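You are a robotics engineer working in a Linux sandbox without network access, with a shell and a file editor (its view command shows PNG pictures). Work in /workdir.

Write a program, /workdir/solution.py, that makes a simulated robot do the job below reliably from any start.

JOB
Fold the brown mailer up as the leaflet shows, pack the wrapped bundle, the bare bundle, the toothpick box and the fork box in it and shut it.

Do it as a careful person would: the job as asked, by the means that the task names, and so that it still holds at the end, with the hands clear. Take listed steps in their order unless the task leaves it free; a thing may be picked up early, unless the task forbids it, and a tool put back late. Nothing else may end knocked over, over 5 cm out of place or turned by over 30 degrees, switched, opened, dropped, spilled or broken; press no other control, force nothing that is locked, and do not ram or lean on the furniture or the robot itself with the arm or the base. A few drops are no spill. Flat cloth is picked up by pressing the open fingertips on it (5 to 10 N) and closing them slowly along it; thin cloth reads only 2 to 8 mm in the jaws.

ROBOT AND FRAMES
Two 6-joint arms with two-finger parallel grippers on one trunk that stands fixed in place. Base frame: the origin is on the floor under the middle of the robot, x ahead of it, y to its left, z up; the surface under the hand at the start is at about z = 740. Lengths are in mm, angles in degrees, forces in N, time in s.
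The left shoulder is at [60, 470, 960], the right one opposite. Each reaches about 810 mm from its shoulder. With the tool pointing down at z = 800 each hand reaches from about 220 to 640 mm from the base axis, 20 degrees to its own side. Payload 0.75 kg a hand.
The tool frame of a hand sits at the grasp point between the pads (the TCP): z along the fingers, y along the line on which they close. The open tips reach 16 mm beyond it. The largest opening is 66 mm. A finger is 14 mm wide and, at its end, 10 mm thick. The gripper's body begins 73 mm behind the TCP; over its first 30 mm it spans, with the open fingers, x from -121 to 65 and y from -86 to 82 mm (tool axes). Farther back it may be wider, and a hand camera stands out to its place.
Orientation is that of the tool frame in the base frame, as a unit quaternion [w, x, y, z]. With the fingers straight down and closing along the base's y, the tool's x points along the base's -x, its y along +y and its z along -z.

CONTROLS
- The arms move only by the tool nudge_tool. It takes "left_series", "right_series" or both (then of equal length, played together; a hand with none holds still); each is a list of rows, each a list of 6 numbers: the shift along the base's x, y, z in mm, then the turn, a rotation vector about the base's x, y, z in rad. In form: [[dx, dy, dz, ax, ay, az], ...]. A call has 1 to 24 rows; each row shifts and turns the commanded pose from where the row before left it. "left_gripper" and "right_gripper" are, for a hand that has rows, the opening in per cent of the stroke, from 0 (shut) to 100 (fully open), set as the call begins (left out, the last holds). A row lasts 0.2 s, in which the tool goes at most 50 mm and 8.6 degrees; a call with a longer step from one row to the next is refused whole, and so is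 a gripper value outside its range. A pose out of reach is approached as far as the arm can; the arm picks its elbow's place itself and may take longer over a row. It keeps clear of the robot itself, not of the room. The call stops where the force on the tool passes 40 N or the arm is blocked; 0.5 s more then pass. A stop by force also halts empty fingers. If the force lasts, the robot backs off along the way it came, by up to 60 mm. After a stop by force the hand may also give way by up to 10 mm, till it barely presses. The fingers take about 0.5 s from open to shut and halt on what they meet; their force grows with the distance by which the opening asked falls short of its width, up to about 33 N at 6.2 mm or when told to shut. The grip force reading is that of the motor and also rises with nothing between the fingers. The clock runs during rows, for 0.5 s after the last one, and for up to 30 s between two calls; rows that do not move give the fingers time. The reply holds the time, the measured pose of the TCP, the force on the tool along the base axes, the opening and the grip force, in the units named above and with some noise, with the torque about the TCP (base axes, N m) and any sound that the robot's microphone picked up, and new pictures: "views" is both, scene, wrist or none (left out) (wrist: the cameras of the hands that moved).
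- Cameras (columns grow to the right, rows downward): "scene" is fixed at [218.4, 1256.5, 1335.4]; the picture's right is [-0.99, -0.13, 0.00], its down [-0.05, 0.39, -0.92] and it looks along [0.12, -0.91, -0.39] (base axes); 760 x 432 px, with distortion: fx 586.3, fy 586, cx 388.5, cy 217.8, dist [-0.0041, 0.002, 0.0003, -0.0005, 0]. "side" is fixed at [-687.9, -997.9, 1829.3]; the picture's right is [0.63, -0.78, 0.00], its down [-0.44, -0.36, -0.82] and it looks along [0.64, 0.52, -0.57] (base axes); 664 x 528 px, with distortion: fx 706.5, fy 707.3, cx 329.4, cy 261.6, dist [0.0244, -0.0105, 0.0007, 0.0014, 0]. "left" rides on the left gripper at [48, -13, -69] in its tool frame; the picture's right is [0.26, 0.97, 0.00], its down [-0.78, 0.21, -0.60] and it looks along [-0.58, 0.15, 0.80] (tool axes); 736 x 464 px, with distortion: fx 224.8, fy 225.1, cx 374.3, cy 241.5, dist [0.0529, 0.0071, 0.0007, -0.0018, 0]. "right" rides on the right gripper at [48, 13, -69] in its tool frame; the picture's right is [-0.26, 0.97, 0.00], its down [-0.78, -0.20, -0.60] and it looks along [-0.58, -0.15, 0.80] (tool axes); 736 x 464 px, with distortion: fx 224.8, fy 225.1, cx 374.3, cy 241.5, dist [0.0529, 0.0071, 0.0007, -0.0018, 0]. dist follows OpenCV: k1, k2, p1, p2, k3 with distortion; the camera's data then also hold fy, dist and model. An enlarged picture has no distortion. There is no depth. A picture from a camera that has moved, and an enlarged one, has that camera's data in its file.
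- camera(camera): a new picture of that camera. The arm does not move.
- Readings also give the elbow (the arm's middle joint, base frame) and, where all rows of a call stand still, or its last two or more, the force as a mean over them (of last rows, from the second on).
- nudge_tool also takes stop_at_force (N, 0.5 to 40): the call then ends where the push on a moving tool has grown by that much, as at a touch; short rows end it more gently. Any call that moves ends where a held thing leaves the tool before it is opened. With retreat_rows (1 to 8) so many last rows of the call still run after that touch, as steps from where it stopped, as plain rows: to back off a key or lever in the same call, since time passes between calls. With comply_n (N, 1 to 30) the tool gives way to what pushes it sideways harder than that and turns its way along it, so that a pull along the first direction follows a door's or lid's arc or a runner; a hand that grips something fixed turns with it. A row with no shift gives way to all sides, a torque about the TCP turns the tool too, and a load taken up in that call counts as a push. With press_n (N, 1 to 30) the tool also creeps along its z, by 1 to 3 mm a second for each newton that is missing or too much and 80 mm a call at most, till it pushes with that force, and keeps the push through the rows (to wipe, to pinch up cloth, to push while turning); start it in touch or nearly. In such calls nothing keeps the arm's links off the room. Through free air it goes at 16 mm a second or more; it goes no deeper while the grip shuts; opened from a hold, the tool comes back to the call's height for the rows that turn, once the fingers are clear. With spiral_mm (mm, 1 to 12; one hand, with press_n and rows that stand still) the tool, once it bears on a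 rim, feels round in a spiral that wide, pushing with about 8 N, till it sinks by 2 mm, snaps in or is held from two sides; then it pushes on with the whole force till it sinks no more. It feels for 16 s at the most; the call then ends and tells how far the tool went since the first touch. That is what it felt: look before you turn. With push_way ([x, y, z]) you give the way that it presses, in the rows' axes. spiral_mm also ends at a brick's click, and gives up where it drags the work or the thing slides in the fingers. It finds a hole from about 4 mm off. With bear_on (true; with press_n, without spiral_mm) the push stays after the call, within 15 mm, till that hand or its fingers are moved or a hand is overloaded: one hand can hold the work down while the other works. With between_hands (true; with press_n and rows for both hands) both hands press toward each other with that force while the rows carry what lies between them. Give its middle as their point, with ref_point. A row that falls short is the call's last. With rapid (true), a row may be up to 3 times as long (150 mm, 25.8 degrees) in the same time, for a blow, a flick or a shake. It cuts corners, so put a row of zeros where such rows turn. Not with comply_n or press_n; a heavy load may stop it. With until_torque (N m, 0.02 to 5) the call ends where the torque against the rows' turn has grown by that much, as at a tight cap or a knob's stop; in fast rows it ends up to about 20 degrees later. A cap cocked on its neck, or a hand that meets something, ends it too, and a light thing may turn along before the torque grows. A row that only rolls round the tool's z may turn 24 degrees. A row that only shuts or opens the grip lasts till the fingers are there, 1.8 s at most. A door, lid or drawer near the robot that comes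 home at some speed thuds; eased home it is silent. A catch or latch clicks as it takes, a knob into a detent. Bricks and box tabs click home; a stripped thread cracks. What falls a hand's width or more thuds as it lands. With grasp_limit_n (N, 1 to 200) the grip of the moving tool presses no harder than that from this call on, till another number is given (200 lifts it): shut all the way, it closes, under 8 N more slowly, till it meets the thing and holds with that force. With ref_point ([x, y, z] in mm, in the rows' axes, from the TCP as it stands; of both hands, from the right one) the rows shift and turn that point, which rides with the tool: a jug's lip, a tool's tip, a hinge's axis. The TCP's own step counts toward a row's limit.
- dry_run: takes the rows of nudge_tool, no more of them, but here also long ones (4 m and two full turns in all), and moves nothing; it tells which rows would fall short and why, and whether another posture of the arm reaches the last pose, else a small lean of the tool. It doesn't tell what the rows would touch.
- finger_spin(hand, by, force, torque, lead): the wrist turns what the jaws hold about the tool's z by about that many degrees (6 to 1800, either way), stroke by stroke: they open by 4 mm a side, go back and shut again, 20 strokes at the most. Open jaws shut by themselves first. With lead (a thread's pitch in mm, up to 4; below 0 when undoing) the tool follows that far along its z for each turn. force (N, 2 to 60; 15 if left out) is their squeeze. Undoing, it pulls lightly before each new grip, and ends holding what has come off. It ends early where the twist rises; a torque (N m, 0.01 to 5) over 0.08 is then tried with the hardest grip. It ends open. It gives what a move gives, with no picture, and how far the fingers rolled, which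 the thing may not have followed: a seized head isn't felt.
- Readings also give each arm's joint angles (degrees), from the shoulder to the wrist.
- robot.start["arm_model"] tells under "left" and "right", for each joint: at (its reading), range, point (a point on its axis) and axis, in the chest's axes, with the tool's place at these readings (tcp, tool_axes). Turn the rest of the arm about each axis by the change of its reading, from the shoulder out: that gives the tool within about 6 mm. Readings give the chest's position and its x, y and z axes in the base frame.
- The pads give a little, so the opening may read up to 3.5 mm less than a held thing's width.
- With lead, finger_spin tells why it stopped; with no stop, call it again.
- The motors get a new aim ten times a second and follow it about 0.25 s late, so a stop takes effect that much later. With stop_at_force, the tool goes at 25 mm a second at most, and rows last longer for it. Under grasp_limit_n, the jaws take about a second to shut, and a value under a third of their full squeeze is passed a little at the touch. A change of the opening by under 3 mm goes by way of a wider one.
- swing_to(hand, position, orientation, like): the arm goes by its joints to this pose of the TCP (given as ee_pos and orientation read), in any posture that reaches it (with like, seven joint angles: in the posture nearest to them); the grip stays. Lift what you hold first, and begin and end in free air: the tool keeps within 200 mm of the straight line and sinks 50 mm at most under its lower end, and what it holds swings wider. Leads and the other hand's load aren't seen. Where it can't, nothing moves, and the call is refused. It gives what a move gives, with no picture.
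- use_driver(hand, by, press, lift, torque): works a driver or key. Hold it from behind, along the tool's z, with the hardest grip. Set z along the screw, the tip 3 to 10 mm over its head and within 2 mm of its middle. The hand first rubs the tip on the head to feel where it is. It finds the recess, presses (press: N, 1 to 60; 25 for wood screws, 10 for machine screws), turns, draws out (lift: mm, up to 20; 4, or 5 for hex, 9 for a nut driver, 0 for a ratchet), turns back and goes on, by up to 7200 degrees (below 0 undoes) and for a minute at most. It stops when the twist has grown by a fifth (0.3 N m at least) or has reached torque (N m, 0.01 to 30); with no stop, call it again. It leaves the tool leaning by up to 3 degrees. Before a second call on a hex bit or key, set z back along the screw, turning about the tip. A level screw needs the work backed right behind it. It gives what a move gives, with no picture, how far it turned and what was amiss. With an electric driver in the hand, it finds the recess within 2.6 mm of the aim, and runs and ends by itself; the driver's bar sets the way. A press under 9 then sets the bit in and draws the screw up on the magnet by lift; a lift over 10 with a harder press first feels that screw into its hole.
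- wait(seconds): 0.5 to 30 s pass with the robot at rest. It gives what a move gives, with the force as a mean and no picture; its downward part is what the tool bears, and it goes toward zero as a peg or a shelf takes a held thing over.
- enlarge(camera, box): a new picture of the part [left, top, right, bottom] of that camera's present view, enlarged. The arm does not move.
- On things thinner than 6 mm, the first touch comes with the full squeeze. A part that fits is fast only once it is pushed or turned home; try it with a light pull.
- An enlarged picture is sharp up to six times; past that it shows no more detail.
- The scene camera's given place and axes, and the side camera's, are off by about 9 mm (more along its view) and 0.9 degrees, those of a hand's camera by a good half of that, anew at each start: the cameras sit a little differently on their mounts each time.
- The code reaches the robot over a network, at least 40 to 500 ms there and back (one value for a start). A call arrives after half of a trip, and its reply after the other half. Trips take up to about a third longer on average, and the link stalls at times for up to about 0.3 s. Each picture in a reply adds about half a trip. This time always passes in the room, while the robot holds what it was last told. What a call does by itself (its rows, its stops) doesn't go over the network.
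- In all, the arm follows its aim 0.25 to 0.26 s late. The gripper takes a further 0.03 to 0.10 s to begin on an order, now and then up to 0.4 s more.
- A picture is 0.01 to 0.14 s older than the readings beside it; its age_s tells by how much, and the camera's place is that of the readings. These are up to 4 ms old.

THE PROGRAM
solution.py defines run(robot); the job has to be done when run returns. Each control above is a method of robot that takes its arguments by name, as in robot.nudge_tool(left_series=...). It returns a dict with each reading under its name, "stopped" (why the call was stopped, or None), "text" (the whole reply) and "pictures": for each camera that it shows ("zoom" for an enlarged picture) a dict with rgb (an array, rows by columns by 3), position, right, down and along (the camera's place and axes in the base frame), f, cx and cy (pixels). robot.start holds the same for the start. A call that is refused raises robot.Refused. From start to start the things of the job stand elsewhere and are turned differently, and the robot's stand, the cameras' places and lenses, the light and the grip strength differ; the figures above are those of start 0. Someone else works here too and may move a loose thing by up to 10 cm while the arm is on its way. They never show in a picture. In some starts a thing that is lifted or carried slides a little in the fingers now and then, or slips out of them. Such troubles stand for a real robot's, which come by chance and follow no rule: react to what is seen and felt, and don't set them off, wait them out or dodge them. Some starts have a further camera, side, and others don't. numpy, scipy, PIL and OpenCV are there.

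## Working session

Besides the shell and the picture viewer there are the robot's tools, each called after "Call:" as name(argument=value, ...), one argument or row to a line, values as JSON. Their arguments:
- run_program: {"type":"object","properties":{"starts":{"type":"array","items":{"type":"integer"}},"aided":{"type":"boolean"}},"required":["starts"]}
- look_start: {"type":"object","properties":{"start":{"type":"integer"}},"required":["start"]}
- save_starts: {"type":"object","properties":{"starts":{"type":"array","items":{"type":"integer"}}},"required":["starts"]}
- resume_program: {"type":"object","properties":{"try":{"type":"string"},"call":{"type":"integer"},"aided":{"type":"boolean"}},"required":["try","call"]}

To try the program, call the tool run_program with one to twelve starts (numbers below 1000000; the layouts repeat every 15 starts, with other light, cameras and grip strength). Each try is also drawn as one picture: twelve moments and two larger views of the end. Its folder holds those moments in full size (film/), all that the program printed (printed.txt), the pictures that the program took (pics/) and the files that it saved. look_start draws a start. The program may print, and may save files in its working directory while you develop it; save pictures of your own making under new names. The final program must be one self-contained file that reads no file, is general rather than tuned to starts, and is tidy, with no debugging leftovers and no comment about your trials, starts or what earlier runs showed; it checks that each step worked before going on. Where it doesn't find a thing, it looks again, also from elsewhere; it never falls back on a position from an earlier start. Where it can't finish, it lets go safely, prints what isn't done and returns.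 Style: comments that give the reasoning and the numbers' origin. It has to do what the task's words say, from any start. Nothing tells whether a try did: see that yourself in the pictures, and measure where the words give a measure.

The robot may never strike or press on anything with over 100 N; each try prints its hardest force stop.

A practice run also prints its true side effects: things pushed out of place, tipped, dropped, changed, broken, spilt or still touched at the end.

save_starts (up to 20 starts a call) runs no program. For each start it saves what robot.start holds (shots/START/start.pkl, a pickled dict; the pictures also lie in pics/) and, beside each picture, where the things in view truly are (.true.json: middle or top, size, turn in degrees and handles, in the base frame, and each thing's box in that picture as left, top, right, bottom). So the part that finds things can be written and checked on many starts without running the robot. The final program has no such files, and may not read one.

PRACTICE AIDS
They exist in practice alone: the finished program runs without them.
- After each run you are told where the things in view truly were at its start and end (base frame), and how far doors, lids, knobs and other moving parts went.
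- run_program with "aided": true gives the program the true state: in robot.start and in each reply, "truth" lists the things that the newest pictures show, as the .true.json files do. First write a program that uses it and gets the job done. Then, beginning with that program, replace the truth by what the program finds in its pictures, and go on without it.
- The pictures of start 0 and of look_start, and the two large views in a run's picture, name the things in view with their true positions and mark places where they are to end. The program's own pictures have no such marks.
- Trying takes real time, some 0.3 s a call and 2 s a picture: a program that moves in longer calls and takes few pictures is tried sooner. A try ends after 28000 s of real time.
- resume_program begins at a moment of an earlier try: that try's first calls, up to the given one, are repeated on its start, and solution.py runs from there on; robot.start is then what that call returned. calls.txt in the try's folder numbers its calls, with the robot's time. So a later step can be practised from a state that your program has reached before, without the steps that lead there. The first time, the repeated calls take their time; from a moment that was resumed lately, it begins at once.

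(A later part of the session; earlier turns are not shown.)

Call:
run_program(
  starts=[8],
)

```text
start 8: the program ran to its end; ended at 106 s after 55 calls; force stops 0; side effects: none; picture: runs/004_start8/film.png
truly, at the start (base frame, mm): brown mailer middle [362.0, 15.0, 741.0], turned -82.0 degrees; wrapped bundle middle [416.0, 317.0, 750.0], turned -105.0 degrees; brown mailer inside top [366.0, 15.0, 743.0], turned -82.0 degrees; bare bundle middle [493.0, -303.0, 750.0], turned -83.0 degrees; toothpick box middle [379.0, 445.0, 750.0], turned 5.0 degrees; fork box middle [455.0, -371.0, 750.0], turned -2.0 degrees; brown mailer right front ear middle [301.0, -153.0, 741.0], turned to -0.0 degrees (shut 90.0, open 0.0); brown mailer right outer wall middle [384.0, -150.0, 741.0], turned to 0.0 degrees (shut 90.0, open 0.0); brown mailer right wall top middle [388.0, -181.0, 741.0], turned to 0.0 degrees (shut 90.0, open 0.0); brown mailer left outer wall middle [339.0, 179.0, 741.0], turned to 0.0 degrees (shut 90.0, open 0.0); brown mailer front wall middle [279.0, 4.0, 741.0], turned to -0.0 degrees (shut 90.0, open 0.0); brown mailer right inner wall middle [393.0, -212.0, 741.0], turned to 0.0 degrees (shut 90.0, open 0.0); brown mailer left wall top middle [335.0, 211.0, 741.0], turned to 0.0 degrees (shut 90.0, open 0.0); brown mailer left front ear middle [259.0, 161.0, 741.0], turned to -0.0 degrees (shut 90.0, open 0.0); brown mailer right back ear middle [465.0, -131.0, 741.0], turned to 0.0 degrees (shut 90.0, open 0.0); brown mailer left inner wall middle [331.0, 242.0, 741.0], turned to 0.0 degrees (shut 90.0, open 0.0)
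truly, at the end (base frame, mm): brown mailer middle [362.0, 15.0, 741.0], turned -82.0 degrees; wrapped bundle middle [416.0, 317.0, 750.0], turned -105.0 degrees; brown mailer inside top [366.0, 15.0, 743.0], turned -82.0 degrees; bare bundle middle [493.0, -303.0, 750.0], turned -83.0 degrees; toothpick box middle [379.0, 445.0, 750.0], turned 5.0 degrees; fork box middle [455.0, -371.0, 750.0], turned -2.0 degrees; brown mailer right outer wall middle [384.0, -150.0, 741.0], turned to 0.0 degrees (shut 90.0, open 0.0); brown mailer left back ear middle [422.0, 183.0, 741.0], turned to 0.0 degrees (shut 90.0, open 0.0); brown mailer right wall top middle [388.0, -181.0, 741.0], turned to 0.0 degrees (shut 90.0, open 0.0); brown mailer left outer wall middle [339.0, 179.0, 741.0], turned to 0.0 degrees (shut 90.0, open 0.0); brown mailer right back ear middle [465.0, -131.0, 741.0], turned to 0.0 degrees (shut 90.0, open 0.0); brown mailer right inner wall middle [393.0, -212.0, 741.0], turned to 0.0 degrees (shut 90.0, open 0.0); brown mailer left wall top middle [335.0, 211.0, 741.0], turned to 0.0 degrees (shut 90.0, open 0.0); brown mailer right front ear middle [301.0, -153.0, 741.0], turned to -0.0 degrees (shut 90.0, open 0.0); brown mailer left inner wall middle [331.0, 242.0, 741.0], turned to 0.0 degrees (shut 90.0, open 0.0); brown mailer left lid wing middle [508.0, 183.0, 741.0], turned to 0.0 degrees (shut 90.0, open 0.0)
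truly, parts that move: brown mailer right front ear turns from 90 (shut) to 0 (open) degrees: -0 at the start, -0 to -0 on the way, -0 at the end; brown mailer right outer wall turns from 90 (shut) to 0 (open) degrees: 0 at the start, 0 to 0 on the way, 0 at the end; brown mailer right wall top turns from 90 (shut) to 0 (open) degrees: 0 at the start, 0 to 0 on the way, 0 at the end; brown mailer left outer wall turns from 90 (shut) to 0 (open) degrees: 0 at the start, 0 to 0 on the way, 0 at the end; brown mailer front wall turns from 90 (shut) to 0 (open) degrees: -0 at the start, -0 to -0 on the way, -0 at the end; brown mailer right inner wall turns from 90 (shut) to 0 (open) degrees: 0 at the start, 0 to 0 on the way, 0 at the end; brown mailer left wall top turns from 90 (shut) to 0 (open) degrees: 0 at the start, 0 to 0 on the way, 0 at the end; brown mailer left front ear turns from 90 (shut) to 0 (open) degrees: -0 at the start, -0 to -0 on the way, -0 at the end
rot [-0.1  0.1 -0.1] F [-1.  1.  1.] | e [-1.  -1.5  3. ] rot [0. 0. 0.] F [-1. -1.  0.]
[0, 0, 4]/1       87.7 | e [-2.7  3.3 -2.3] rot [-0.6  0.1  0.3] F [-5.  4. -0.] | e [-2.4 -2.8 -1.4] rot [-0.5  0.  -0.5] F [-2. -2. -1.]
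[0, 0, 4]/1       88.7 | e [-4.3  4.8 -6.1] rot [-1.   0.1  0.7] F [-4.  4. -2.] | e [-3.7 -4.  -5.2] rot [-0.8  0.  -0.8] F [-1. -2. -2.]
[0, 0, 4]/1       89.8 | e [-5.3  5.5 -9.1] rot [-1.3  0.1  1. ] F [-5.  4. -5.] | e [-5.  -5.1 -9. ] rot [-1.1  0.  -1.3] F [-4. -4. -4.]
[0, 0, 4]/1       91.0 | e [ -5.7   5.9 -12.3] rot [-1.6  0.1  1.3] F [-4.  3. -6.] | e [ -6.   -6.  -12.2] rot [-1.5  0.  -1.5] F [-2. -1. -7.]
[0, 0, 4]/1       92.1 | e [ -6.2   6.4 -15.1] rot [-1.8  0.1  1.5] F [-2.  2. -8.] | e [ -5.7  -5.6 -14.3] rot [-1.6  0.  -1.6] F [-1. -1. -6.]
[4, 0, 0]/1       93.2 | e [ -6.5   4.6 -11. ] rot [-1.5  0.   1.1] F [-4.  4. -5.] | e [ -6.5  -4.2 -10.7] rot [-1.3  0.  -1.3] F [-4. -3. -4.]
[4, 0, 0]/1       94.3 | e [-5.8  2.8 -6.1] rot [-1.   0.1  0.7] F [-7.  6. -3.] | e [-5.5 -3.7 -6.3] rot [-1.   0.1 -1. ] F [-6. -6. -3.]
[4, 0, 0]/1       95.5 | e [-6.2  2.6 -2.9] rot [-0.8  0.   0.5] F [-8.  7. -1.] | e [-5.2 -2.8 -2.5] rot [-0.6  0.1 -0.7] F [-8. -6. -2.]
[4, 0, 0]/1       96.5 | e [-5.5  1.7  1.8] rot [-0.3  0.   0.1] F [-11.   9.  -0.] | e [-4.9 -2.1  1.4] rot [-0.3  0.1 -0.3] F [-10.  -8.  -1.]
[4, 0, 0]/1       97.6 | e [-5.2  1.4  2.3] rot [-0.3  0.   0. ] F [-12.  10.   1.] | e [-4.7 -1.6  2.8] rot [-0.2  0.  -0.2] F [-11. -10.   0.]
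[4, 0, 0]/1       98.7 | e [-5.2  1.2  2.7] rot [-0.3  0.1  0. ] F [-12.  10.   0.] | e [-4.6 -2.1  3.3] rot [-0.1  0.  -0.2] F [-11. -10.   1.]
[-4, 0, 0]/1      99.8 | e [-1.2  1.5  2.2] rot [-0.3  0.   0.1] F [ 5. -5.  3.] | e [-0.5 -2.1  3.2] rot [-0.1  0.  -0.2] F [3. 1. 3.]
[-4, 0, 0]/1     100.8 | e [-1.6  3.5 -2.7] rot [-0.8  0.1  0.5] F [ 8. -6.  2.] | e [-0.4 -1.6  0.7] rot [-0.3  0.  -0.3] F [7. 4. 2.]
[-4, 0, 0]/1     102.0 | e [-2.3  3.6 -6.5] rot [-1.1  0.   0.8] F [10. -8. -0.] | e [-1.6 -2.8 -4.5] rot [-0.9  0.  -0.8] F [8. 6. 1.]
[-4, 0, 0]/1     103.1 | e [ -2.6   4.1 -10.4] rot [-1.5  0.1  1. ] F [12. -8. -2.] | e [-2.3 -4.  -8.3] rot [-1.1  0.  -1.1] F [11. 10. -2.]
[-4, 0, 0]/1     104.2 | e [ -2.6   4.8 -13.4] rot [-1.7  0.1  1.4] F [ 13. -11.  -3.] | e [ -2.7  -4.7 -11.3] rot [-1.5  0.  -1.5] F [12. 11. -4.]
[-4, 0, 0]/1     105.3 | e [ -3.2   4.8 -13.3] rot [-1.7  0.1  1.4] F [ 12. -11.  -3.] | e [ -2.9  -4.4 -11.1] rot [-1.5  0.  -1.5] F [12. 10. -4.]
```

```bash
cd /workdir; cat runs/004_start8/printed.txt
```

```text
                   2.4 | e [-5.9  3.3  3.3] rot [-0.6  0.1  0.3] F [-9.  7.  2.] | e [-1.7  0.7  8.7] rot [ 0.2 -0.1  0.3] F [1. 3. 4.]
wait               4.3 | e [-5.2  2.9  2.6] rot [-0.5  0.1  0.3] F [-8.  6.  2.] | e [-1.9  0.   7.1] rot [0.1 0.  0.3] F [-1.  0.  4.]
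wait               6.2 | e [-4.7  2.6  2.6] rot [-0.5  0.1  0.3] F [-7.  6.  2.] | e [-2.  -0.3  6.6] rot [0.1 0.  0.3] F [-1. -1.  4.]
wait               8.1 | e [-4.3  2.4  2.5] rot [-0.5  0.   0.2] F [-6.  6.  2.] | e [-1.7 -0.5  6.1] rot [0.  0.  0.2] F [-1. -1.  4.]
[0, 0, 0]/1        9.2 | e [-4.1  2.3  2.5] rot [-0.5  0.   0.2] F [-6.  4.  2.] | e [-1.8 -0.6  5.8] rot [0.  0.  0.2] F [-1. -1.  3.]
[0, 0, 0]/1       10.3 | e [-4.   2.3  2.5] rot [-0.5  0.   0.2] F [-5.  4.  2.] | e [-1.8 -0.7  5.6] rot [0.  0.  0.2] F [-1. -2.  3.]
[0, 0, 0]/1       11.5 | e [-3.9  2.2  2.4] rot [-0.5  0.   0.2] F [-6.  4.  2.] | e [-1.9 -0.6  5.4] rot [0.  0.  0.2] F [-1. -1.  2.]
[0, 0, 30]/4      13.2 | e [ -6.    4.3 -17. ] rot [-1.9  0.   1.7] F [-1. -0. -8.] | e [ -6.1  -5.1 -15.3] rot [-1.8  0.  -1.7] F [-1. -0. -8.]
wait              16.1 | e [ -5.4   3.8 -15.5] rot [-1.8  0.   1.5] F [ 1. -2. -6.] | e [ -5.5  -4.5 -13.9] rot [-1.7  0.  -1.6] F [ 1.  1. -6.]
[0, 0, 0]/4       17.8 | e [ -4.9   3.6 -14.5] rot [-1.7  0.   1.5] F [ 3. -2. -5.] | e [ -5.4  -4.2 -13. ] rot [-1.6  0.  -1.5] F [ 1.  2. -6.]
[0, 0, -30]/4     19.6 | e [-1.5  0.5  6.8] rot [ 0.   0.  -0.2] F [ 2. -2.  5.] | e [-0.7 -0.1  8. ] rot [ 0.2 -0.1  0.2] F [2. 2. 5.]
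wait              22.5 | e [-1.7  1.   5.1] rot [-0.1  0.  -0.1] F [ 0. -1.  4.] | e [-1.2 -0.5  7. ] rot [ 0.1 -0.1  0.1] F [0. 1. 4.]
[0, 0, 0]/4       24.2 | e [-1.8  1.2  4.7] rot [-0.1  0.  -0.1] F [-0. -0.  4.] | e [-1.4 -0.7  6.5] rot [ 0.  -0.1  0.1] F [-0.  1.  4.]
[30, 0, 0]/4      25.9 | e [-5.   1.4  2.2] rot [-0.3  0.1  0.1] F [-12.  11.   0.] | e [-4.7 -1.2  3.4] rot [-0.2  0.1 -0.1] F [-12.  -9.   0.]
wait              28.8 | e [-3.9  1.4  2.5] rot [-0.3  0.1  0.1] F [-10.   7.   0.] | e [-4.1 -1.3  3. ] rot [-0.2  0.1 -0.1] F [-8. -8.  1.]
[0, 0, 0]/4       30.5 | e [-3.7  1.3  2.6] rot [-0.3  0.1  0. ] F [-8.  7.  1.] | e [-3.9 -1.3  3. ] rot [-0.2  0.1 -0.1] F [-6. -5.  1.]
[-30, 0, 0]/4     32.2 | e [ -3.3   4.8 -13.3] rot [-1.7  0.1  1.4] F [ 13. -11.  -3.] | e [ -3.   -3.8 -10.7] rot [-1.5  0.  -1.4] F [12. 12. -3.]
wait              35.1 | e [ -3.9   5.  -13.3] rot [-1.7  0.1  1.4] F [11. -9. -3.] | e [ -3.6  -4.3 -11. ] rot [-1.5  0.  -1.4] F [11.  8. -3.]
[0, 0, 0]/4       36.8 | e [ -4.1   5.  -13. ] rot [-1.7  0.1  1.4] F [ 9. -8. -4.] | e [ -3.8  -4.3 -10.8] rot [-1.5  0.  -1.4] F [10.  9. -4.]
[0, 30, 0]/4      38.5 | e [ -5.6   2.1 -11.4] rot [-1.7  0.1  1.3] F [ 10. -11.  -4.] | e [ -4.8  -1.5 -10. ] rot [-1.5  0.1 -1.3] F [11. 10. -4.]
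wait              41.3 | e [ -5.8   2.6 -11.2] rot [-1.7  0.   1.3] F [ 9. -9. -4.] | e [ -5.4  -2.3 -10.1] rot [-1.5  0.1 -1.4] F [10.  9. -4.]
[0, 0, 0]/4       43.0 | e [ -6.1   3.2 -11. ] rot [-1.7  0.   1.3] F [ 9. -9. -3.] | e [-5.4 -2.5 -9.9] rot [-1.5  0.1 -1.3] F [ 8.  8. -3.]
[0, -30, 0]/4     44.7 | e [-2.8  4.6  2.6] rot [-0.3  0.1  0. ] F [-10.  11.  -0.] | e [-2.6 -4.6  3.9] rot [-0.1  0.  -0.2] F [-10. -10.  -1.]
wait              47.5 | e [-2.6  3.7  2.4] rot [-0.3  0.1  0. ] F [-8.  8.  1.] | e [-3.  -3.4  3.8] rot [-0.1  0.  -0.2] F [-8. -8.  1.]
[0, 0, 0]/4       49.2 | e [-2.5  3.5  2.4] rot [-0.3  0.1  0. ] F [-8.  8.  1.] | e [-2.9 -3.1  3.8] rot [-0.1  0.  -0.1] F [-7. -7.  1.]
[0, 0, 30]/20     54.1 | e [ -5.    5.4 -17.2] rot [-2.1  0.1  1.6] F [-1.  2. -6.] | e [ -5.3  -4.7 -15.2] rot [-1.8  0.  -1.8] F [ 0. -1. -7.]
[0, 0, -30]/20    59.0 | e [-0.8  1.   6.8] rot [ 0.   0.1 -0.2] F [ 3. -2.  5.] | e [-0.6 -0.7  7.5] rot [0.2 0.  0.1] F [1. 1. 4.]
[30, 0, 0]/20     64.0 | e [-4.7  1.7  1.1] rot [-0.3  0.1  0. ] F [-12.  10.  -0.] | e [-4.5 -1.6  3.3] rot [-0.2  0.1 -0.2] F [-12.  -9.   0.]
[-30, 0, 0]/20    68.9 | e [ -3.    4.9 -13.3] rot [-1.7  0.1  1.4] F [ 12. -11.  -2.] | e [ -2.2  -4.2 -11.8] rot [-1.5  0.  -1.5] F [12. 10. -4.]
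[0, 30, 0]/20     73.8 | e [ -5.2   2.5 -11.6] rot [-1.8  0.1  1.3] F [ 11. -11.  -3.] | e [ -4.7  -1.9 -10.1] rot [-1.5  0.1 -1.4] F [10. 10. -3.]
[0, -30, 0]/20    78.7 | e [-3.   4.   2.8] rot [-0.3  0.1  0. ] F [-10.  10.  -1.] | e [-2.3 -3.8  3.3] rot [-0.2  0.  -0.2] F [ -9. -10.   0.]
[0, 0, -4]/1      79.8 | e [-3.1  4.1  3.4] rot [-0.5  0.1  0.2] F [-6.  6.  3.] | e [-2.2 -3.9  4.4] rot [-0.3  0.  -0.5] F [-8. -8.  2.]
[0, 0, -4]/1      81.0 | e [-2.1  2.9  5.3] rot [-0.3  0.1  0. ] F [-2.  3.  4.] | e [-1.2 -2.5  5.5] rot [ 0.   0.  -0.1] F [-2. -3.  3.]
[0, 0, -4]/1      82.1 | e [-1.3  2.3  5.8] rot [-0.2  0.1 -0.1] F [-2.  2.  2.] | e [-0.5 -1.6  7.4] rot [0.2 0.  0.1] F [2. 1. 5.]
[0, 0, -4]/1      83.2 | e [-0.5  1.3  6.5] rot [ 0.   0.1 -0.2] F [ 2. -3.  4.] | e [-0.2 -1.   7.3] rot [0.1 0.  0.1] F [2. 0. 4.]
[0, 0, -4]/1      84.4 | e [-0.7  1.2  6.9] rot [ 0.   0.1 -0.2] F [ 2. -3.  5.] | e [-0.5 -1.1  6.7] rot [0.1 0.  0.1] F [1. 2. 6.]
[0, 0, -4]/1      85.4 | e [-0.7  1.4  6.2] rot [ 0.   0.1 -0.2] F [ 3. -2.  5.] | e [-0.2 -0.7  7.3] rot [0.2 0.  0.1] F [2. 1. 5.]
[0, 0, 4]/1       86.6 | e [-1.2  1.8  1.8] rot [-0.1  0.1 -0.1] F [-1.  1.  1.] | e [-1.  -1.5  3. ] rot [0. 0. 0.] F [-1. -1.  0.]
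[0, 0, 4]/1       87.7 | e [-2.7  3.3 -2.3] rot [-0.6  0.1  0.3] F [-5.  4. -0.] | e [-2.4 -2.8 -1.4] rot [-0.5  0.  -0.5] F [-2. -2. -1.]
[0, 0, 4]/1       88.7 | e [-4.3  4.8 -6.1] rot [-1.   0.1  0.7] F [-4.  4. -2.] | e [-3.7 -4.  -5.2] rot [-0.8  0.  -0.8] F [-1. -2. -2.]
[0, 0, 4]/1       89.8 | e [-5.3  5.5 -9.1] rot [-1.3  0.1  1. ] F [-5.  4. -5.] | e [-5.  -5.1 -9. ] rot [-1.1  0.  -1.3] F [-4. -4. -4.]
[0, 0, 4]/1       91.0 | e [ -5.7   5.9 -12.3] rot [-1.6  0.1  1.3] F [-4.  3. -6.] | e [ -6.   -6.  -12.2] rot [-1.5  0.  -1.5] F [-2. -1. -7.]
[0, 0, 4]/1       92.1 | e [ -6.2   6.4 -15.1] rot [-1.8  0.1  1.5] F [-2.  2. -8.] | e [ -5.7  -5.6 -14.3] rot [-1.6  0.  -1.6] F [-1. -1. -6.]
[4, 0, 0]/1       93.2 | e [ -6.5   4.6 -11. ] rot [-1.5  0.   1.1] F [-4.  4. -5.] | e [ -6.5  -4.2 -10.7] rot [-1.3  0.  -1.3] F [-4. -3. -4.]
[4, 0, 0]/1       94.3 | e [-5.8  2.8 -6.1] rot [-1.   0.1  0.7] F [-7.  6. -3.] | e [-5.5 -3.7 -6.3] rot [-1.   0.1 -1. ] F [-6. -6. -3.]
[4, 0, 0]/1       95.5 | e [-6.2  2.6 -2.9] rot [-0.8  0.   0.5] F [-8.  7. -1.] | e [-5.2 -2.8 -2.5] rot [-0.6  0.1 -0.7] F [-8. -6. -2.]
[4, 0, 0]/1       96.5 | e [-5.5  1.7  1.8] rot [-0.3  0.   0.1] F [-11.   9.  -0.] | e [-4.9 -2.1  1.4] rot [-0.3  0.1 -0.3] F [-10.  -8.  -1.]
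[4, 0, 0]/1       97.6 | e [-5.2  1.4  2.3] rot [-0.3  0.   0. ] F [-12.  10.   1.] | e [-4.7 -1.6  2.8] rot [-0.2  0.  -0.2] F [-11. -10.   0.]
[4, 0, 0]/1       98.7 | e [-5.2  1.2  2.7] rot [-0.3  0.1  0. ] F [-12.  10.   0.] | e [-4.6 -2.1  3.3] rot [-0.1  0.  -0.2] F [-11. -10.   1.]
[-4, 0, 0]/1      99.8 | e [-1.2  1.5  2.2] rot [-0.3  0.   0.1] F [ 5. -5.  3.] | e [-0.5 -2.1  3.2] rot [-0.1  0.  -0.2] F [3. 1. 3.]
[-4, 0, 0]/1     100.8 | e [-1.6  3.5 -2.7] rot [-0.8  0.1  0.5] F [ 8. -6.  2.] | e [-0.4 -1.6  0.7] rot [-0.3  0.  -0.3] F [7. 4. 2.]
[-4, 0, 0]/1     102.0 | e [-2.3  3.6 -6.5] rot [-1.1  0.   0.8] F [10. -8. -0.] | e [-1.6 -2.8 -4.5] rot [-0.9  0.  -0.8] F [8. 6. 1.]
[-4, 0, 0]/1     103.1 | e [ -2.6   4.1 -10.4] rot [-1.5  0.1  1. ] F [12. -8. -2.] | e [-2.3 -4.  -8.3] rot [-1.1  0.  -1.1] F [11. 10. -2.]
[-4, 0, 0]/1     104.2 | e [ -2.6   4.8 -13.4] rot [-1.7  0.1  1.4] F [ 13. -11.  -3.] | e [ -2.7  -4.7 -11.3] rot [-1.5  0.  -1.5] F [12. 11. -4.]
[-4, 0, 0]/1     105.3 | e [ -3.2   4.8 -13.3] rot [-1.7  0.1  1.4] F [ 12. -11.  -3.] | e [ -2.9  -4.4 -11.1] rot [-1.5  0.  -1.5] F [12. 10. -4.]
```

```bash
cd /workdir; grep -o "{'name': 'brown mailer [a-z ]*', 'centre[^}]*}" runs/003_start8/printed.txt | sort -u | cut -c1-200
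cat > tmp/rect.py <<'E'
import cv2, numpy as np, json, sys
def load(p):
    j=json.load(open(p[:-4]+'.json')); im=cv2.imread(p); return im,j
def proj(j,P):
    R=np.array([j['right'],j['down'],j['along']]); c=(P-np.array(j['position']))@R.T
    x=c[...,0]/c[...,2]; y=c[...,1]/c[...,2]
    if 'dist' in j:
        k1,k2,p1,p2,k3=j['dist']; r2=x*x+y*y; d=1+k1*r2+k2*r2**2
        x,y=x*d+2*p1*x*y+p2*(r2+2*x*x),y*d+p1*(r2+2*y*y)+2*p2*x*y
    return np.stack([j['f']*x+j['cx'],j.get('fy',j['f'])*y+j['cy']],-1)
if __name__=='__main__':
    a=np.radians(7.66); X=np.array([np.cos(a),np.sin(a),0]); Y=np.array([-np.sin(a),np.cos(a),0]); c=np.array([361.7,14.8,743])
    s=2.5
    yy,xx=np.meshgrid(np.arange(290,-290,-1/s),np.arange(300,-140,-1/s))
    P=c+xx[...,None]*X+yy[...,None]*Y
    out=np.zeros(P.shape,np.uint8)
    for f in ['runs/002_start8/pics/006_zoom.png']+['runs/003_start8/pics/00%d_zoom.png'%k for k in (5,6,7,8)]:
        im,j=load(f); uv=proj(j,P).astype(np.float32)
        w=cv2.remap(im,uv[...,0],uv[...,1],cv2.INTER_CUBIC); ok=(uv[...,0]>1)&(uv[...,0]<im.shape[1]-2)&(uv[...,1]>1)&(uv[...,1]<im.shape[0]-2)
        out[ok]=w[ok]
    cv2.imwrite('tmp/rect.png',out)
E
python3 tmp/rect.py
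```

```text
{'name': 'brown mailer back wall', 'centre': [445.0, 26.0, 741.0], 'moves': 'turns', 'axis': [0.13, -0.99, 0.0], 'pivot': [417.0, 22.0, 741.0], 'now': -0.0, 'shut_open': [90.0, 0.0]}
{'name': 'brown mailer left lid wing', 'centre': [508.0, 183.0, 741.0], 'handles': [[517.0, 203.0, 741.0]], 'moves': 'turns', 'axis': [0.99, 0.13, 0.0], 'pivot': [508.0, 162.0, 741.0], 'now': 0.0, 'sh
{'name': 'brown mailer lid', 'centre': [527.0, 37.0, 741.0], 'moves': 'turns', 'axis': [0.13, -0.99, 0.0], 'pivot': [473.0, 30.0, 741.0], 'now': -0.0, 'shut_open': [90.0, 0.0]}
{'name': 'brown mailer right lid wing', 'centre': [547.0, -108.0, 741.0], 'handles': [[561.0, -126.0, 741.0]], 'moves': 'turns', 'axis': [-0.99, -0.13, 0.0], 'pivot': [542.0, -88.0, 741.0], 'now': 0.0
{'name': 'brown mailer tuck flap', 'centre': [605.0, 48.0, 741.0], 'handles': [[622.0, 50.0, 741.0]], 'moves': 'turns', 'axis': [0.13, -0.99, 0.0], 'pivot': [580.0, 45.0, 741.0], 'now': -0.0, 'shut_op
```

View /workdir/tmp/rect.png

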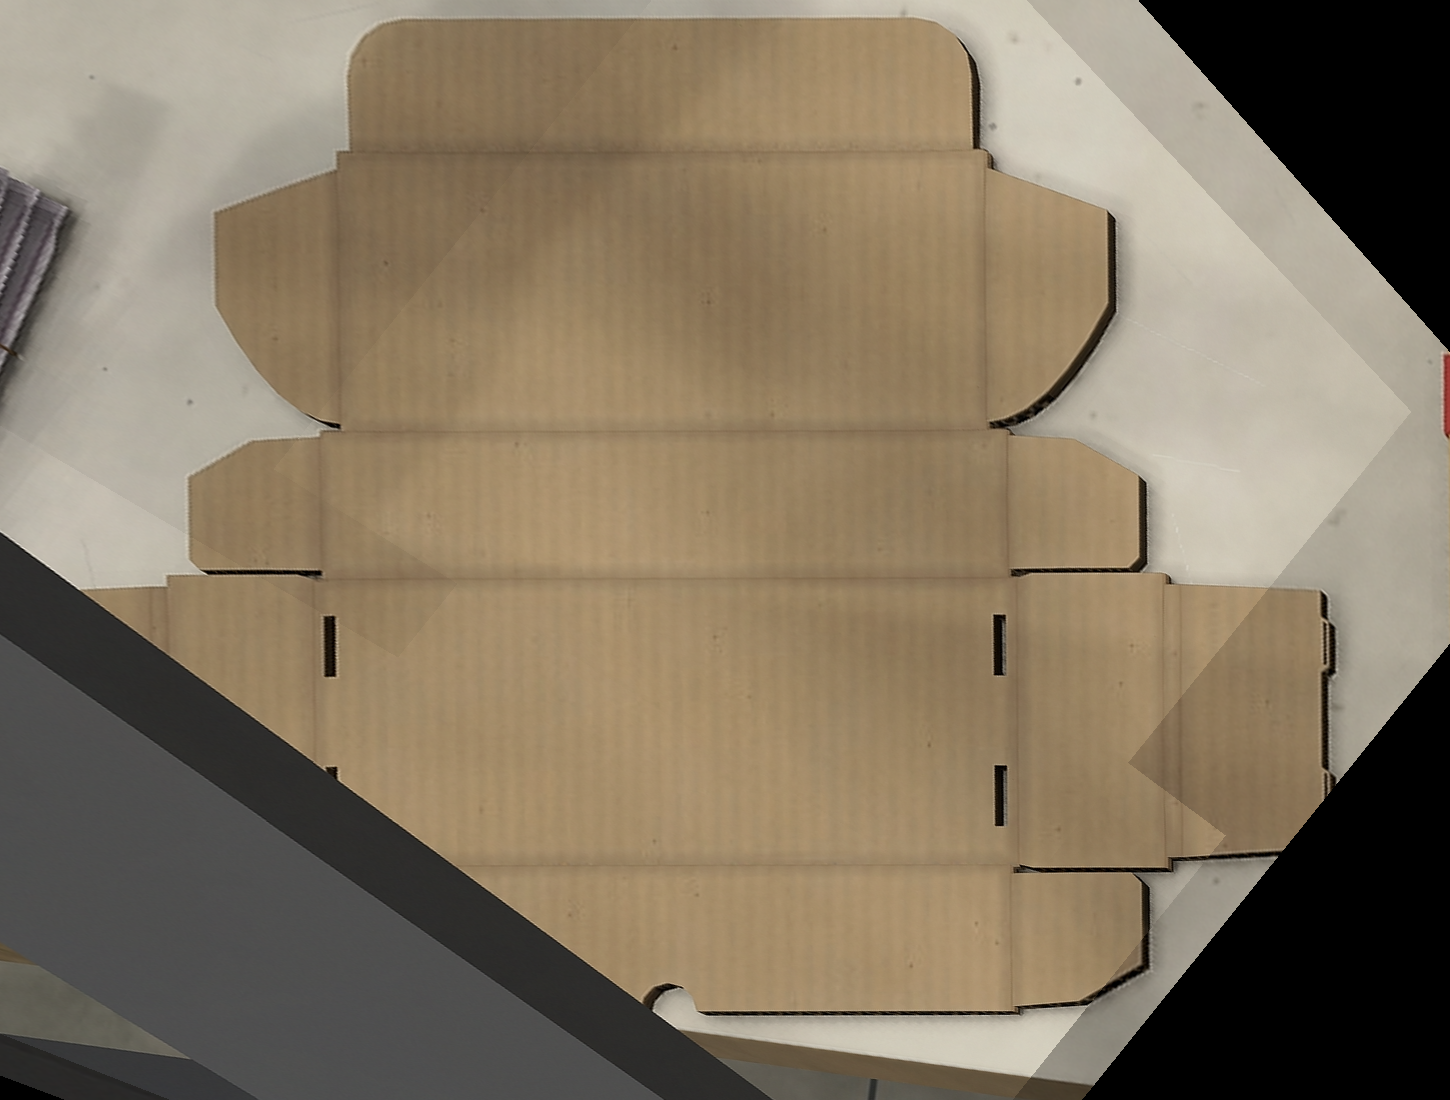

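```bash
mkdir -p /workdir/src /workdir/exp; cd /workdir
cat > src/a_math.py <<'E'
import time
import numpy as np
import cv2
from scipy.spatial.transform import Rotation

HANDS = ("left", "right")
SIDE = {"left": 1.0, "right": -1.0}     # sign of y on each hand's own side
EX, EY, EZ = np.eye(3)


def unit(v):
    v = np.asarray(v, float)
    return v / np.linalg.norm(v)


def rot(axis, degrees):
    return cv2.Rodrigues(unit(axis) * np.radians(degrees))[0]


def expm(vector):
    return cv2.Rodrigues(np.asarray(vector, float))[0]


def logm(R):
    return Rotation.from_matrix(R).as_rotvec()


def pose(R=np.eye(3), p=(0, 0, 0)):
    T = np.eye(4)
    T[:3, :3], T[:3, 3] = R, p
    return T


def inv(T):
    return pose(T[:3, :3].T, -T[:3, :3].T @ T[:3, 3])


def apply(T, points):
    return np.asarray(points, float) @ T[:3, :3].T + T[:3, 3]


def turn_about(point, axis, degrees):
    R = rot(axis, degrees)
    return pose(R, point - R @ point)


def blend(A, B, s):
    """The pose a share s of the way from A to B."""
    R = expm(s * logm(B[:3, :3] @ A[:3, :3].T)) @ A[:3, :3]
    return pose(R, (1 - s) * A[:3, 3] + s * B[:3, 3])


def read_pose(reply, hand):
    w, x, y, z = reply[hand + "_orientation"]
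    return pose(Rotation.from_quat([x, y, z, w]).as_matrix(), reply[hand + "_ee_pos"])


def read_joints(reply, hand):
    """The six joints that move; the third of the seven readings is a dummy."""
    return np.delete(np.array(reply[hand + "_joint angles"], float), 2)
E
cat > src/b_kin.py <<'E'


class Chain:
    """An arm's kinematics. The right arm reads as the mirror image of the left one."""

    def __init__(self, start, hand):
        model = start["arm_model"][hand]
        points = np.array(model["point"])
        self.side = SIDE[hand]
        self.shoulder = points[1] + np.round(start["chest position"], -1)
        self.upper = np.linalg.norm(points[3] - points[1])
        self.fore = np.linalg.norm(points[5] - points[3])
        self.hand = np.linalg.norm(model["tcp"] - points[5])
        elbow = points[3] - points[1]
        self.crank = np.degrees(np.arctan2(np.hypot(*elbow[:2]), elbow[2])) - model["at"][1]
        self.range = np.delete(np.array(model["range"]), 2, 0)

    def frames(self, q):
        """The tool's pose, and each joint's axis and a point on it."""
        s = self.side
        R1 = rot(EZ, -s * q[0])
        elbow = self.shoulder + R1 @ rot(EY, q[1] + self.crank) @ EZ * self.upper
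        R3 = R1 @ rot(EY, q[1] + q[2])
        wrist = elbow + R3[:, 2] * self.fore
        R4 = R3 @ rot(EZ, -s * q[3])
        R5 = R4 @ rot(EY, q[4])
        R6 = R5 @ rot(EZ, -s * q[5])
        axes = np.array([-s * EZ, R1[:, 1], R1[:, 1], -s * R3[:, 2], R4[:, 1], -s * R5[:, 2]])
        points = np.array([self.shoulder, self.shoulder, elbow, wrist, wrist, wrist])
        return pose(R6, wrist + R6[:, 2] * self.hand), axes, points

    def forward(self, q):
        return self.frames(q)[0]

    def inverse(self, T, near):
        """Elbow-up joints for a pose; of the two wrist postures the one nearer to `near`."""
        s = self.side
        w = T[:3, 3] - T[:3, 2] * self.hand - self.shoulder
        d = min(np.linalg.norm(w), self.upper + self.fore - 0.5)
        lean = np.arctan2(np.hypot(w[0], w[1]), w[2])
        a = np.arccos((self.upper ** 2 + d * d - self.fore ** 2) / (2 * self.upper * d))
        b = np.arccos((self.fore ** 2 + d * d - self.upper ** 2) / (2 * self.fore * d))
        q0 = -s * np.degrees(np.arctan2(w[1], w[0]))
        q1 = np.degrees(lean - a) - self.crank
        q2 = np.degrees(lean + b) - q1
        M = (rot(EZ, -s * q0) @ rot(EY, q1 + q2)).T @ T[:3, :3]
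        roll = -s * np.degrees(np.arctan2(M[1, 2], M[0, 2]))
        bend = np.degrees(np.arccos(np.clip(M[2, 2], -1, 1)))
        spin = -s * np.degrees(np.arctan2(M[2, 1], -M[2, 0]))
        options = np.array([[q0, q1, q2, roll, bend, spin], [q0, q1, q2, roll + 180, -bend, spin + 180]])
        options = near + (options - near + 180) % 360 - 180
        return options[np.argmin(np.abs(options - near).sum(1))]

    def margin(self, T, near):
        """How far a pose is inside the arm's limits: the least of the joints' room in degrees and the reach in mm."""
        q = self.inverse(T, near)
        reach = self.upper + self.fore - np.linalg.norm(T[:3, 3] - T[:3, 2] * self.hand - self.shoulder)
        return min(reach, (q - self.range[:, 0]).min(), (self.range[:, 1] - q).min())
E
cat > tmp/t1.py <<'E'
import pickle
exec(open('src/a_math.py').read()+open('src/b_kin.py').read())
for i in range(0,15,4):
    d=pickle.load(open(f'shots/{i}/start.pkl','rb'))
    for h in HANDS:
        c=Chain(d,h); q=read_joints(d,h); T=c.forward(q); Tr=read_pose(d,h)
        print(h,round(c.upper,1),round(c.fore,1),round(c.hand,1),round(c.crank,2),np.round(T[:3,3]-Tr[:3,3],1),np.round(np.degrees(logm(T[:3,:3]@Tr[:3,:3].T)),2),np.round(c.inverse(Tr,q)-q,2))
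E
python3 tmp/t1.py
cat > exp/e01.py <<'E'

import pickle
def run(robot):
    rng=np.random.default_rng(1)
    s=robot.start; ch={h:Chain(s,h) for h in HANDS}
    cmd={h:read_pose(s,h) for h in HANDS}; q={h:read_joints(s,h) for h in HANDS}
    log=[]
    box=[t for t in s['truth'] if t['name']=='brown mailer'][0]['centre']
    def go(goal,views=None):
        n=max(max(np.linalg.norm(goal[h][:3,3]-cmd[h][:3,3])/20,np.degrees(np.linalg.norm(logm(goal[h][:3,:3]@cmd[h][:3,:3].T)))/5) for h in HANDS)
        n=int(min(24,max(2,np.ceil(n))))
        kw={}; path={}
        for h in HANDS:
            d=list((goal[h][:3,3]-cmd[h][:3,3])/n)+list(logm(goal[h][:3,:3]@cmd[h][:3,:3].T)/n)
            kw[h+'_series']=[d]*n; path[h]=[blend(cmd[h],goal[h],(k+1)/n) for k in range(n)]; cmd[h]=goal[h]
        if views: kw['views']=views
        r=robot.nudge_tool(**kw)
        if r['stopped'] or 'short' in r['text']: print(r['stopped'], r['text'][-300:])
        log.append((path,r))
    D=np.diag([-1.,1,-1])
    for k in range(22):
        goal={}
        for h in HANDS:
            sd=SIDE[h]
            while True:
                p=np.array([box[0]+rng.uniform(-110,40),box[1]+sd*rng.uniform(130,220),rng.uniform(830,950)])
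                R=rot([sd*rng.normal(),rng.normal(),0],rng.uniform(0,35))@rot(EZ,-sd*rng.uniform(0,80))@D
                T=pose(R,p)
                if ch[h].margin(T,q[h])>8 and sd*((p-R[:,2]*110-R[:,0]*120)[1]-box[1])>40 and sd*((p-R[:,2]*110)[1]-box[1])>130: break
            goal[h]=T
        go(goal,'wrist')
        for j in range(2):
            g={h:pose(expm(rng.normal(size=3)*0.03)@goal[h][:3,:3],goal[h][:3,3]+rng.normal(size=3)*6) for h in HANDS}
            if all(ch[h].margin(g[h],q[h])>3 for h in HANDS): go(g)
    pickle.dump((s,log),open('log.pkl','wb'))
E
cat src/a_math.py src/b_kin.py exp/e01.py > solution.py
```

```text
left 305.8 300.0 199.7 11.23 [ 0.  -0.1 -0.2] [ 0.02  0.06 -0.09] [ 0.01 -0.07  0.05 -0.03 -0.04  0.1 ]
right 305.8 300.0 199.7 11.23 [ 0.2 -0.4 -0.2] [-0.06  0.03  0.  ] [ 0.04 -0.   -0.04  0.01 -0.02  0.04]
left 305.9 300.0 199.8 11.23 [ 0.2 -0.4  0. ] [-0.03  0.06 -0.09] [-0.   -0.1   0.13 -0.06 -0.06  0.1 ]
right 305.8 300.0 199.7 11.24 [-0.1 -0.   0. ] [0.04 0.07 0.01] [ 0.03  0.01 -0.01 -0.08 -0.01  0.04]
left 305.9 300.0 199.8 11.23 [-0.1 -0.1  0.3] [-0.13  0.05  0.01] [ 0.04  0.05 -0.01 -0.12  0.03  0.02]
right 305.9 300.1 199.7 11.22 [-0.3 -0.   0.4] [0.02 0.09 0.1 ] [ 0.01  0.    0.08 -0.08 -0.12  0.11]
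left 305.8 300.0 199.7 11.22 [-0.4 -0.2 -0. ] [0.01 0.18 0.01] [ 0.01 -0.07  0.08 -0.13 -0.14 -0.01]
right 305.8 300.0 199.7 11.23 [-0.1  0.3  0. ] [0.06 0.11 0.1 ] [ 0.02 -0.05  0.08 -0.12 -0.05  0.12]
```

Call:
run_program(
  starts=[8,2,5],
  aided=true,
)

```text
start 8: the program ran to its end; ended at 130 s after 66 calls; force stops 0; side effects: none; picture: runs/005_start8/film.png
truly, at the start (base frame, mm): brown mailer middle [362.0, 15.0, 741.0], turned -82.0 degrees; wrapped bundle middle [416.0, 317.0, 750.0], turned -105.0 degrees; brown mailer inside top [366.0, 15.0, 743.0], turned -82.0 degrees; bare bundle middle [493.0, -303.0, 750.0], turned -83.0 degrees; toothpick box middle [379.0, 445.0, 750.0], turned 5.0 degrees; fork box middle [455.0, -371.0, 750.0], turned -2.0 degrees; brown mailer right front ear middle [301.0, -153.0, 741.0], turned to -0.0 degrees (shut 90.0, open 0.0); brown mailer right outer wall middle [384.0, -150.0, 741.0], turned to 0.0 degrees (shut 90.0, open 0.0); brown mailer right wall top middle [388.0, -181.0, 741.0], turned to 0.0 degrees (shut 90.0, open 0.0); brown mailer left outer wall middle [339.0, 179.0, 741.0], turned to 0.0 degrees (shut 90.0, open 0.0); brown mailer front wall middle [279.0, 4.0, 741.0], turned to -0.0 degrees (shut 90.0, open 0.0); brown mailer right inner wall middle [393.0, -212.0, 741.0], turned to 0.0 degrees (shut 90.0, open 0.0); brown mailer left wall top middle [335.0, 211.0, 741.0], turned to 0.0 degrees (shut 90.0, open 0.0); brown mailer left front ear middle [259.0, 161.0, 741.0], turned to -0.0 degrees (shut 90.0, open 0.0); brown mailer right back ear middle [465.0, -131.0, 741.0], turned to 0.0 degrees (shut 90.0, open 0.0); brown mailer left inner wall middle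 [331.0, 242.0, 741.0], turned to 0.0 degrees (shut 90.0, open 0.0)
truly, at the end (base frame, mm): brown mailer middle [362.0, 15.0, 741.0], turned -82.0 degrees; wrapped bundle middle [416.0, 317.0, 750.0], turned -105.0 degrees; brown mailer inside top [366.0, 15.0, 743.0], turned -82.0 degrees; bare bundle middle [493.0, -303.0, 750.0], turned -83.0 degrees; toothpick box middle [379.0, 445.0, 750.0], turned 5.0 degrees; fork box middle [455.0, -371.0, 750.0], turned -2.0 degrees; brown mailer right front ear middle [301.0, -153.0, 741.0], turned to -0.0 degrees (shut 90.0, open 0.0); brown mailer right outer wall middle [384.0, -150.0, 741.0], turned to 0.0 degrees (shut 90.0, open 0.0); brown mailer right wall top middle [388.0, -181.0, 741.0], turned to 0.0 degrees (shut 90.0, open 0.0); brown mailer front wall middle [279.0, 4.0, 741.0], turned to -0.0 degrees (shut 90.0, open 0.0); brown mailer right inner wall middle [393.0, -212.0, 741.0], turned to 0.0 degrees (shut 90.0, open 0.0); brown mailer left wall top middle [335.0, 211.0, 741.0], turned to 0.0 degrees (shut 90.0, open 0.0); brown mailer left inner wall middle [331.0, 242.0, 741.0], turned to 0.0 degrees (shut 90.0, open 0.0); brown mailer left outer wall middle [339.0, 179.0, 741.0], turned to 0.0 degrees (shut 90.0, open 0.0); brown mailer left front ear middle [259.0, 161.0, 741.0], turned to -0.0 degrees (shut 90.0, open 0.0); brown mailer right back ear middle [465.0, -131.0, 741.0], turned to 0.0 degrees (shut 90.0, open 0.0)
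truly, parts that move: brown mailer right front ear turns from 90 (shut) to 0 (open) degrees: -0 at the start, -0 to -0 on the way, -0 at the end; brown mailer right outer wall turns from 90 (shut) to 0 (open) degrees: 0 at the start, 0 to 0 on the way, 0 at the end; brown mailer right wall top turns from 90 (shut) to 0 (open) degrees: 0 at the start, 0 to 0 on the way, 0 at the end; brown mailer left outer wall turns from 90 (shut) to 0 (open) degrees: 0 at the start, 0 to 0 on the way, 0 at the end; brown mailer front wall turns from 90 (shut) to 0 (open) degrees: -0 at the start, -0 to -0 on the way, -0 at the end; brown mailer right inner wall turns from 90 (shut) to 0 (open) degrees: 0 at the start, 0 to 0 on the way, 0 at the end; brown mailer left wall top turns from 90 (shut) to 0 (open) degrees: 0 at the start, 0 to 0 on the way, 0 at the end; brown mailer left front ear turns from 90 (shut) to 0 (open) degrees: -0 at the start, -0 to -0 on the way, -0 at the end

start 2: the program ran to its end; ended at 117 s after 66 calls; force stops 0; side effects: none; picture: runs/005_start2/film.png
truly, at the start (base frame, mm): brown mailer middle [400.0, 6.0, 741.0], turned -95.0 degrees; wrapped bundle middle [418.0, 308.0, 750.0], turned -85.0 degrees; brown mailer inside top [404.0, 6.0, 743.0], turned -95.0 degrees; bare bundle middle [540.0, -281.0, 750.0], turned -113.0 degrees; toothpick box middle [492.0, 436.0, 750.0], turned -27.0 degrees; fork box middle [337.0, -375.0, 750.0], turned -34.0 degrees; brown mailer right outer wall middle [386.0, -159.0, 741.0], turned to 0.0 degrees (shut 90.0, open 0.0); brown mailer right wall top middle [383.0, -191.0, 741.0], turned to 0.0 degrees (shut 90.0, open 0.0); brown mailer right inner wall middle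 [381.0, -222.0, 741.0], turned to 0.0 degrees (shut 90.0, open 0.0); brown mailer right front ear middle [304.0, -145.0, 741.0], turned to -0.0 degrees (shut 90.0, open 0.0); brown mailer right back ear middle [469.0, -158.0, 741.0], turned to 0.0 degrees (shut 90.0, open 0.0); brown mailer right lid wing middle [554.0, -154.0, 741.0], turned to 0.0 degrees (shut 90.0, open 0.0); brown mailer front wall middle [316.0, 13.0, 741.0], turned to -0.0 degrees (shut 90.0, open 0.0); brown mailer back wall middle [484.0, -1.0, 741.0], turned to -0.0 degrees (shut 90.0, open 0.0); brown mailer left front ear middle [330.0, 171.0, 741.0], turned to -0.0 degrees (shut 90.0, open 0.0); brown mailer lid middle [566.0, -7.0, 741.0], turned to -0.0 degrees (shut 90.0, open 0.0)
truly, at the end (base frame, mm): brown mailer middle [400.0, 6.0, 741.0], turned -95.0 degrees; wrapped bundle middle [418.0, 308.0, 750.0], turned -85.0 degrees; brown mailer inside top [404.0, 6.0, 743.0], turned -95.0 degrees; bare bundle middle [540.0, -281.0, 750.0], turned -113.0 degrees; toothpick box middle [492.0, 436.0, 750.0], turned -27.0 degrees; fork box middle [337.0, -375.0, 750.0], turned -34.0 degrees; brown mailer right front ear middle [304.0, -145.0, 741.0], turned to -0.0 degrees (shut 90.0, open 0.0); brown mailer right outer wall middle [386.0, -159.0, 741.0], turned to 0.0 degrees (shut 90.0, open 0.0); brown mailer right wall top middle [383.0, -191.0, 741.0], turned to 0.0 degrees (shut 90.0, open 0.0); brown mailer right inner wall middle [381.0, -222.0, 741.0], turned to 0.0 degrees (shut 90.0, open 0.0); brown mailer right back ear middle [469.0, -158.0, 741.0], turned to 0.0 degrees (shut 90.0, open 0.0); brown mailer front wall middle [316.0, 13.0, 741.0], turned to -0.0 degrees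 (shut 90.0, open 0.0); brown mailer left front ear middle [330.0, 171.0, 741.0], turned to -0.0 degrees (shut 90.0, open 0.0); brown mailer left wall top middle [416.0, 204.0, 741.0], turned to 0.0 degrees (shut 90.0, open 0.0); brown mailer left outer wall middle [413.0, 172.0, 741.0], turned to 0.0 degrees (shut 90.0, open 0.0); brown mailer left inner wall middle [419.0, 235.0, 741.0], turned to 0.0 degrees (shut 90.0, open 0.0)
truly, parts that move: brown mailer right outer wall turns from 90 (shut) to 0 (open) degrees: 0 at the start, 0 to 0 on the way, 0 at the end; brown mailer right wall top turns from 90 (shut) to 0 (open) degrees: 0 at the start, 0 to 0 on the way, 0 at the end; brown mailer right inner wall turns from 90 (shut) to 0 (open) degrees: 0 at the start, 0 to 0 on the way, 0 at the end; brown mailer right front ear turns from 90 (shut) to 0 (open) degrees: -0 at the start, -0 to -0 on the way, -0 at the end; brown mailer right back ear turns from 90 (shut) to 0 (open) degrees: 0 at the start, 0 to 0 on the way, 0 at the end; brown mailer right lid wing turns from 90 (shut) to 0 (open) degrees: 0 at the start, 0 to 0 on the way, 0 at the end; brown mailer front wall turns from 90 (shut) to 0 (open) degrees: -0 at the start, -0 to -0 on the way, -0 at the end; brown mailer back wall turns from 90 (shut) to 0 (open) degrees: -0 at the start, -0 to -0 on the way, -0 at the end

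start 5: the program ran to its end; ended at 117 s after 66 calls; force stops 0; side effects: none; picture: runs/005_start5/film.png
truly, at the start (base frame, mm): brown mailer middle [380.0, 41.0, 741.0], turned -90.0 degrees; wrapped bundle middle [555.0, 271.0, 750.0], turned -117.0 degrees; brown mailer inside top [384.0, 41.0, 743.0], turned -90.0 degrees; bare bundle middle [467.0, -269.0, 750.0], turned -78.0 degrees; toothpick box middle [413.0, 426.0, 750.0], turned 31.0 degrees; fork box middle [370.0, -360.0, 750.0], turned -12.0 degrees; brown mailer left outer wall middle [379.0, 207.0, 741.0], turned to 0.0 degrees (shut 90.0, open 0.0); brown mailer left wall top middle [379.0, 239.0, 741.0], turned to 0.0 degrees (shut 90.0, open 0.0); brown mailer left back ear middle [462.0, 200.0, 741.0], turned to 0.0 degrees (shut 90.0, open 0.0); brown mailer left front ear middle [296.0, 198.0, 741.0], turned to -0.0 degrees (shut 90.0, open 0.0); brown mailer left inner wall middle [378.0, 270.0, 741.0], turned to 0.0 degrees (shut 90.0, open 0.0); brown mailer back wall middle [465.0, 41.0, 741.0], turned to -0.0 degrees (shut 90.0, open 0.0); brown mailer front wall middle [297.0, 40.0, 741.0], turned to -0.0 degrees (shut 90.0, open 0.0); brown mailer left lid wing middle [546.0, 189.0, 741.0], turned to 0.0 degrees (shut 90.0, open 0.0); brown mailer lid middle [547.0, 42.0, 741.0], turned to -0.0 degrees (shut 90.0, open 0.0); brown mailer right front ear middle [299.0, -118.0, 741.0], turned to -0.0 degrees (shut 90.0, open 0.0)
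truly, at the end (base frame, mm): brown mailer middle [380.0, 41.0, 741.0], turned -90.0 degrees; wrapped bundle middle [555.0, 271.0, 750.0], turned -117.0 degrees; brown mailer inside top [384.0, 41.0, 743.0], turned -90.0 degrees; bare bundle middle [467.0, -269.0, 750.0], turned -78.0 degrees; toothpick box middle [413.0, 426.0, 750.0], turned 31.0 degrees; fork box middle [370.0, -360.0, 750.0], turned -12.0 degrees; brown mailer right front ear middle [299.0, -118.0, 741.0], turned to -0.0 degrees (shut 90.0, open 0.0); brown mailer right outer wall middle [382.0, -125.0, 741.0], turned to 0.0 degrees (shut 90.0, open 0.0); brown mailer right wall top middle [382.0, -157.0, 741.0], turned to 0.0 degrees (shut 90.0, open 0.0); brown mailer right inner wall middle [382.0, -188.0, 741.0], turned to 0.0 degrees (shut 90.0, open 0.0); brown mailer front wall middle [297.0, 40.0, 741.0], turned to -0.0 degrees (shut 90.0, open 0.0); brown mailer right back ear middle [464.0, -117.0, 741.0], turned to 0.0 degrees (shut 90.0, open 0.0); brown mailer left front ear middle [296.0, 198.0, 741.0], turned to -0.0 degrees (shut 90.0, open 0.0); brown mailer left wall top middle [379.0, 239.0, 741.0], turned to 0.0 degrees (shut 90.0, open 0.0); brown mailer left inner wall middle [378.0, 270.0, 741.0], turned to 0.0 degrees (shut 90.0, open 0.0); brown mailer left outer wall middle [379.0, 207.0, 741.0], turned to 0.0 degrees (shut 90.0, open 0.0)
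truly, parts that move: brown mailer left outer wall turns from 90 (shut) to 0 (open) degrees: 0 at the start, 0 to 0 on the way, 0 at the end; brown mailer left wall top turns from 90 (shut) to 0 (open) degrees: 0 at the start, 0 to 0 on the way, 0 at the end; brown mailer left back ear turns from 90 (shut) to 0 (open) degrees: 0 at the start, 0 to 0 on the way, 0 at the end; brown mailer left front ear turns from 90 (shut) to 0 (open) degrees: -0 at the start, -0 to -0 on the way, -0 at the end; brown mailer left inner wall turns from 90 (shut) to 0 (open) degrees: 0 at the start, 0 to 0 on the way, 0 at the end; brown mailer back wall turns from 90 (shut) to 0 (open) degrees: -0 at the start, -0 to -0 on the way, -0 at the end; brown mailer front wall turns from 90 (shut) to 0 (open) degrees: -0 at the start, -0 to -0 on the way, -0 at the end; brown mailer left lid wing turns from 90 (shut) to 0 (open) degrees: 0 at the start, 0 to 0 on the way, 0 at the end
```

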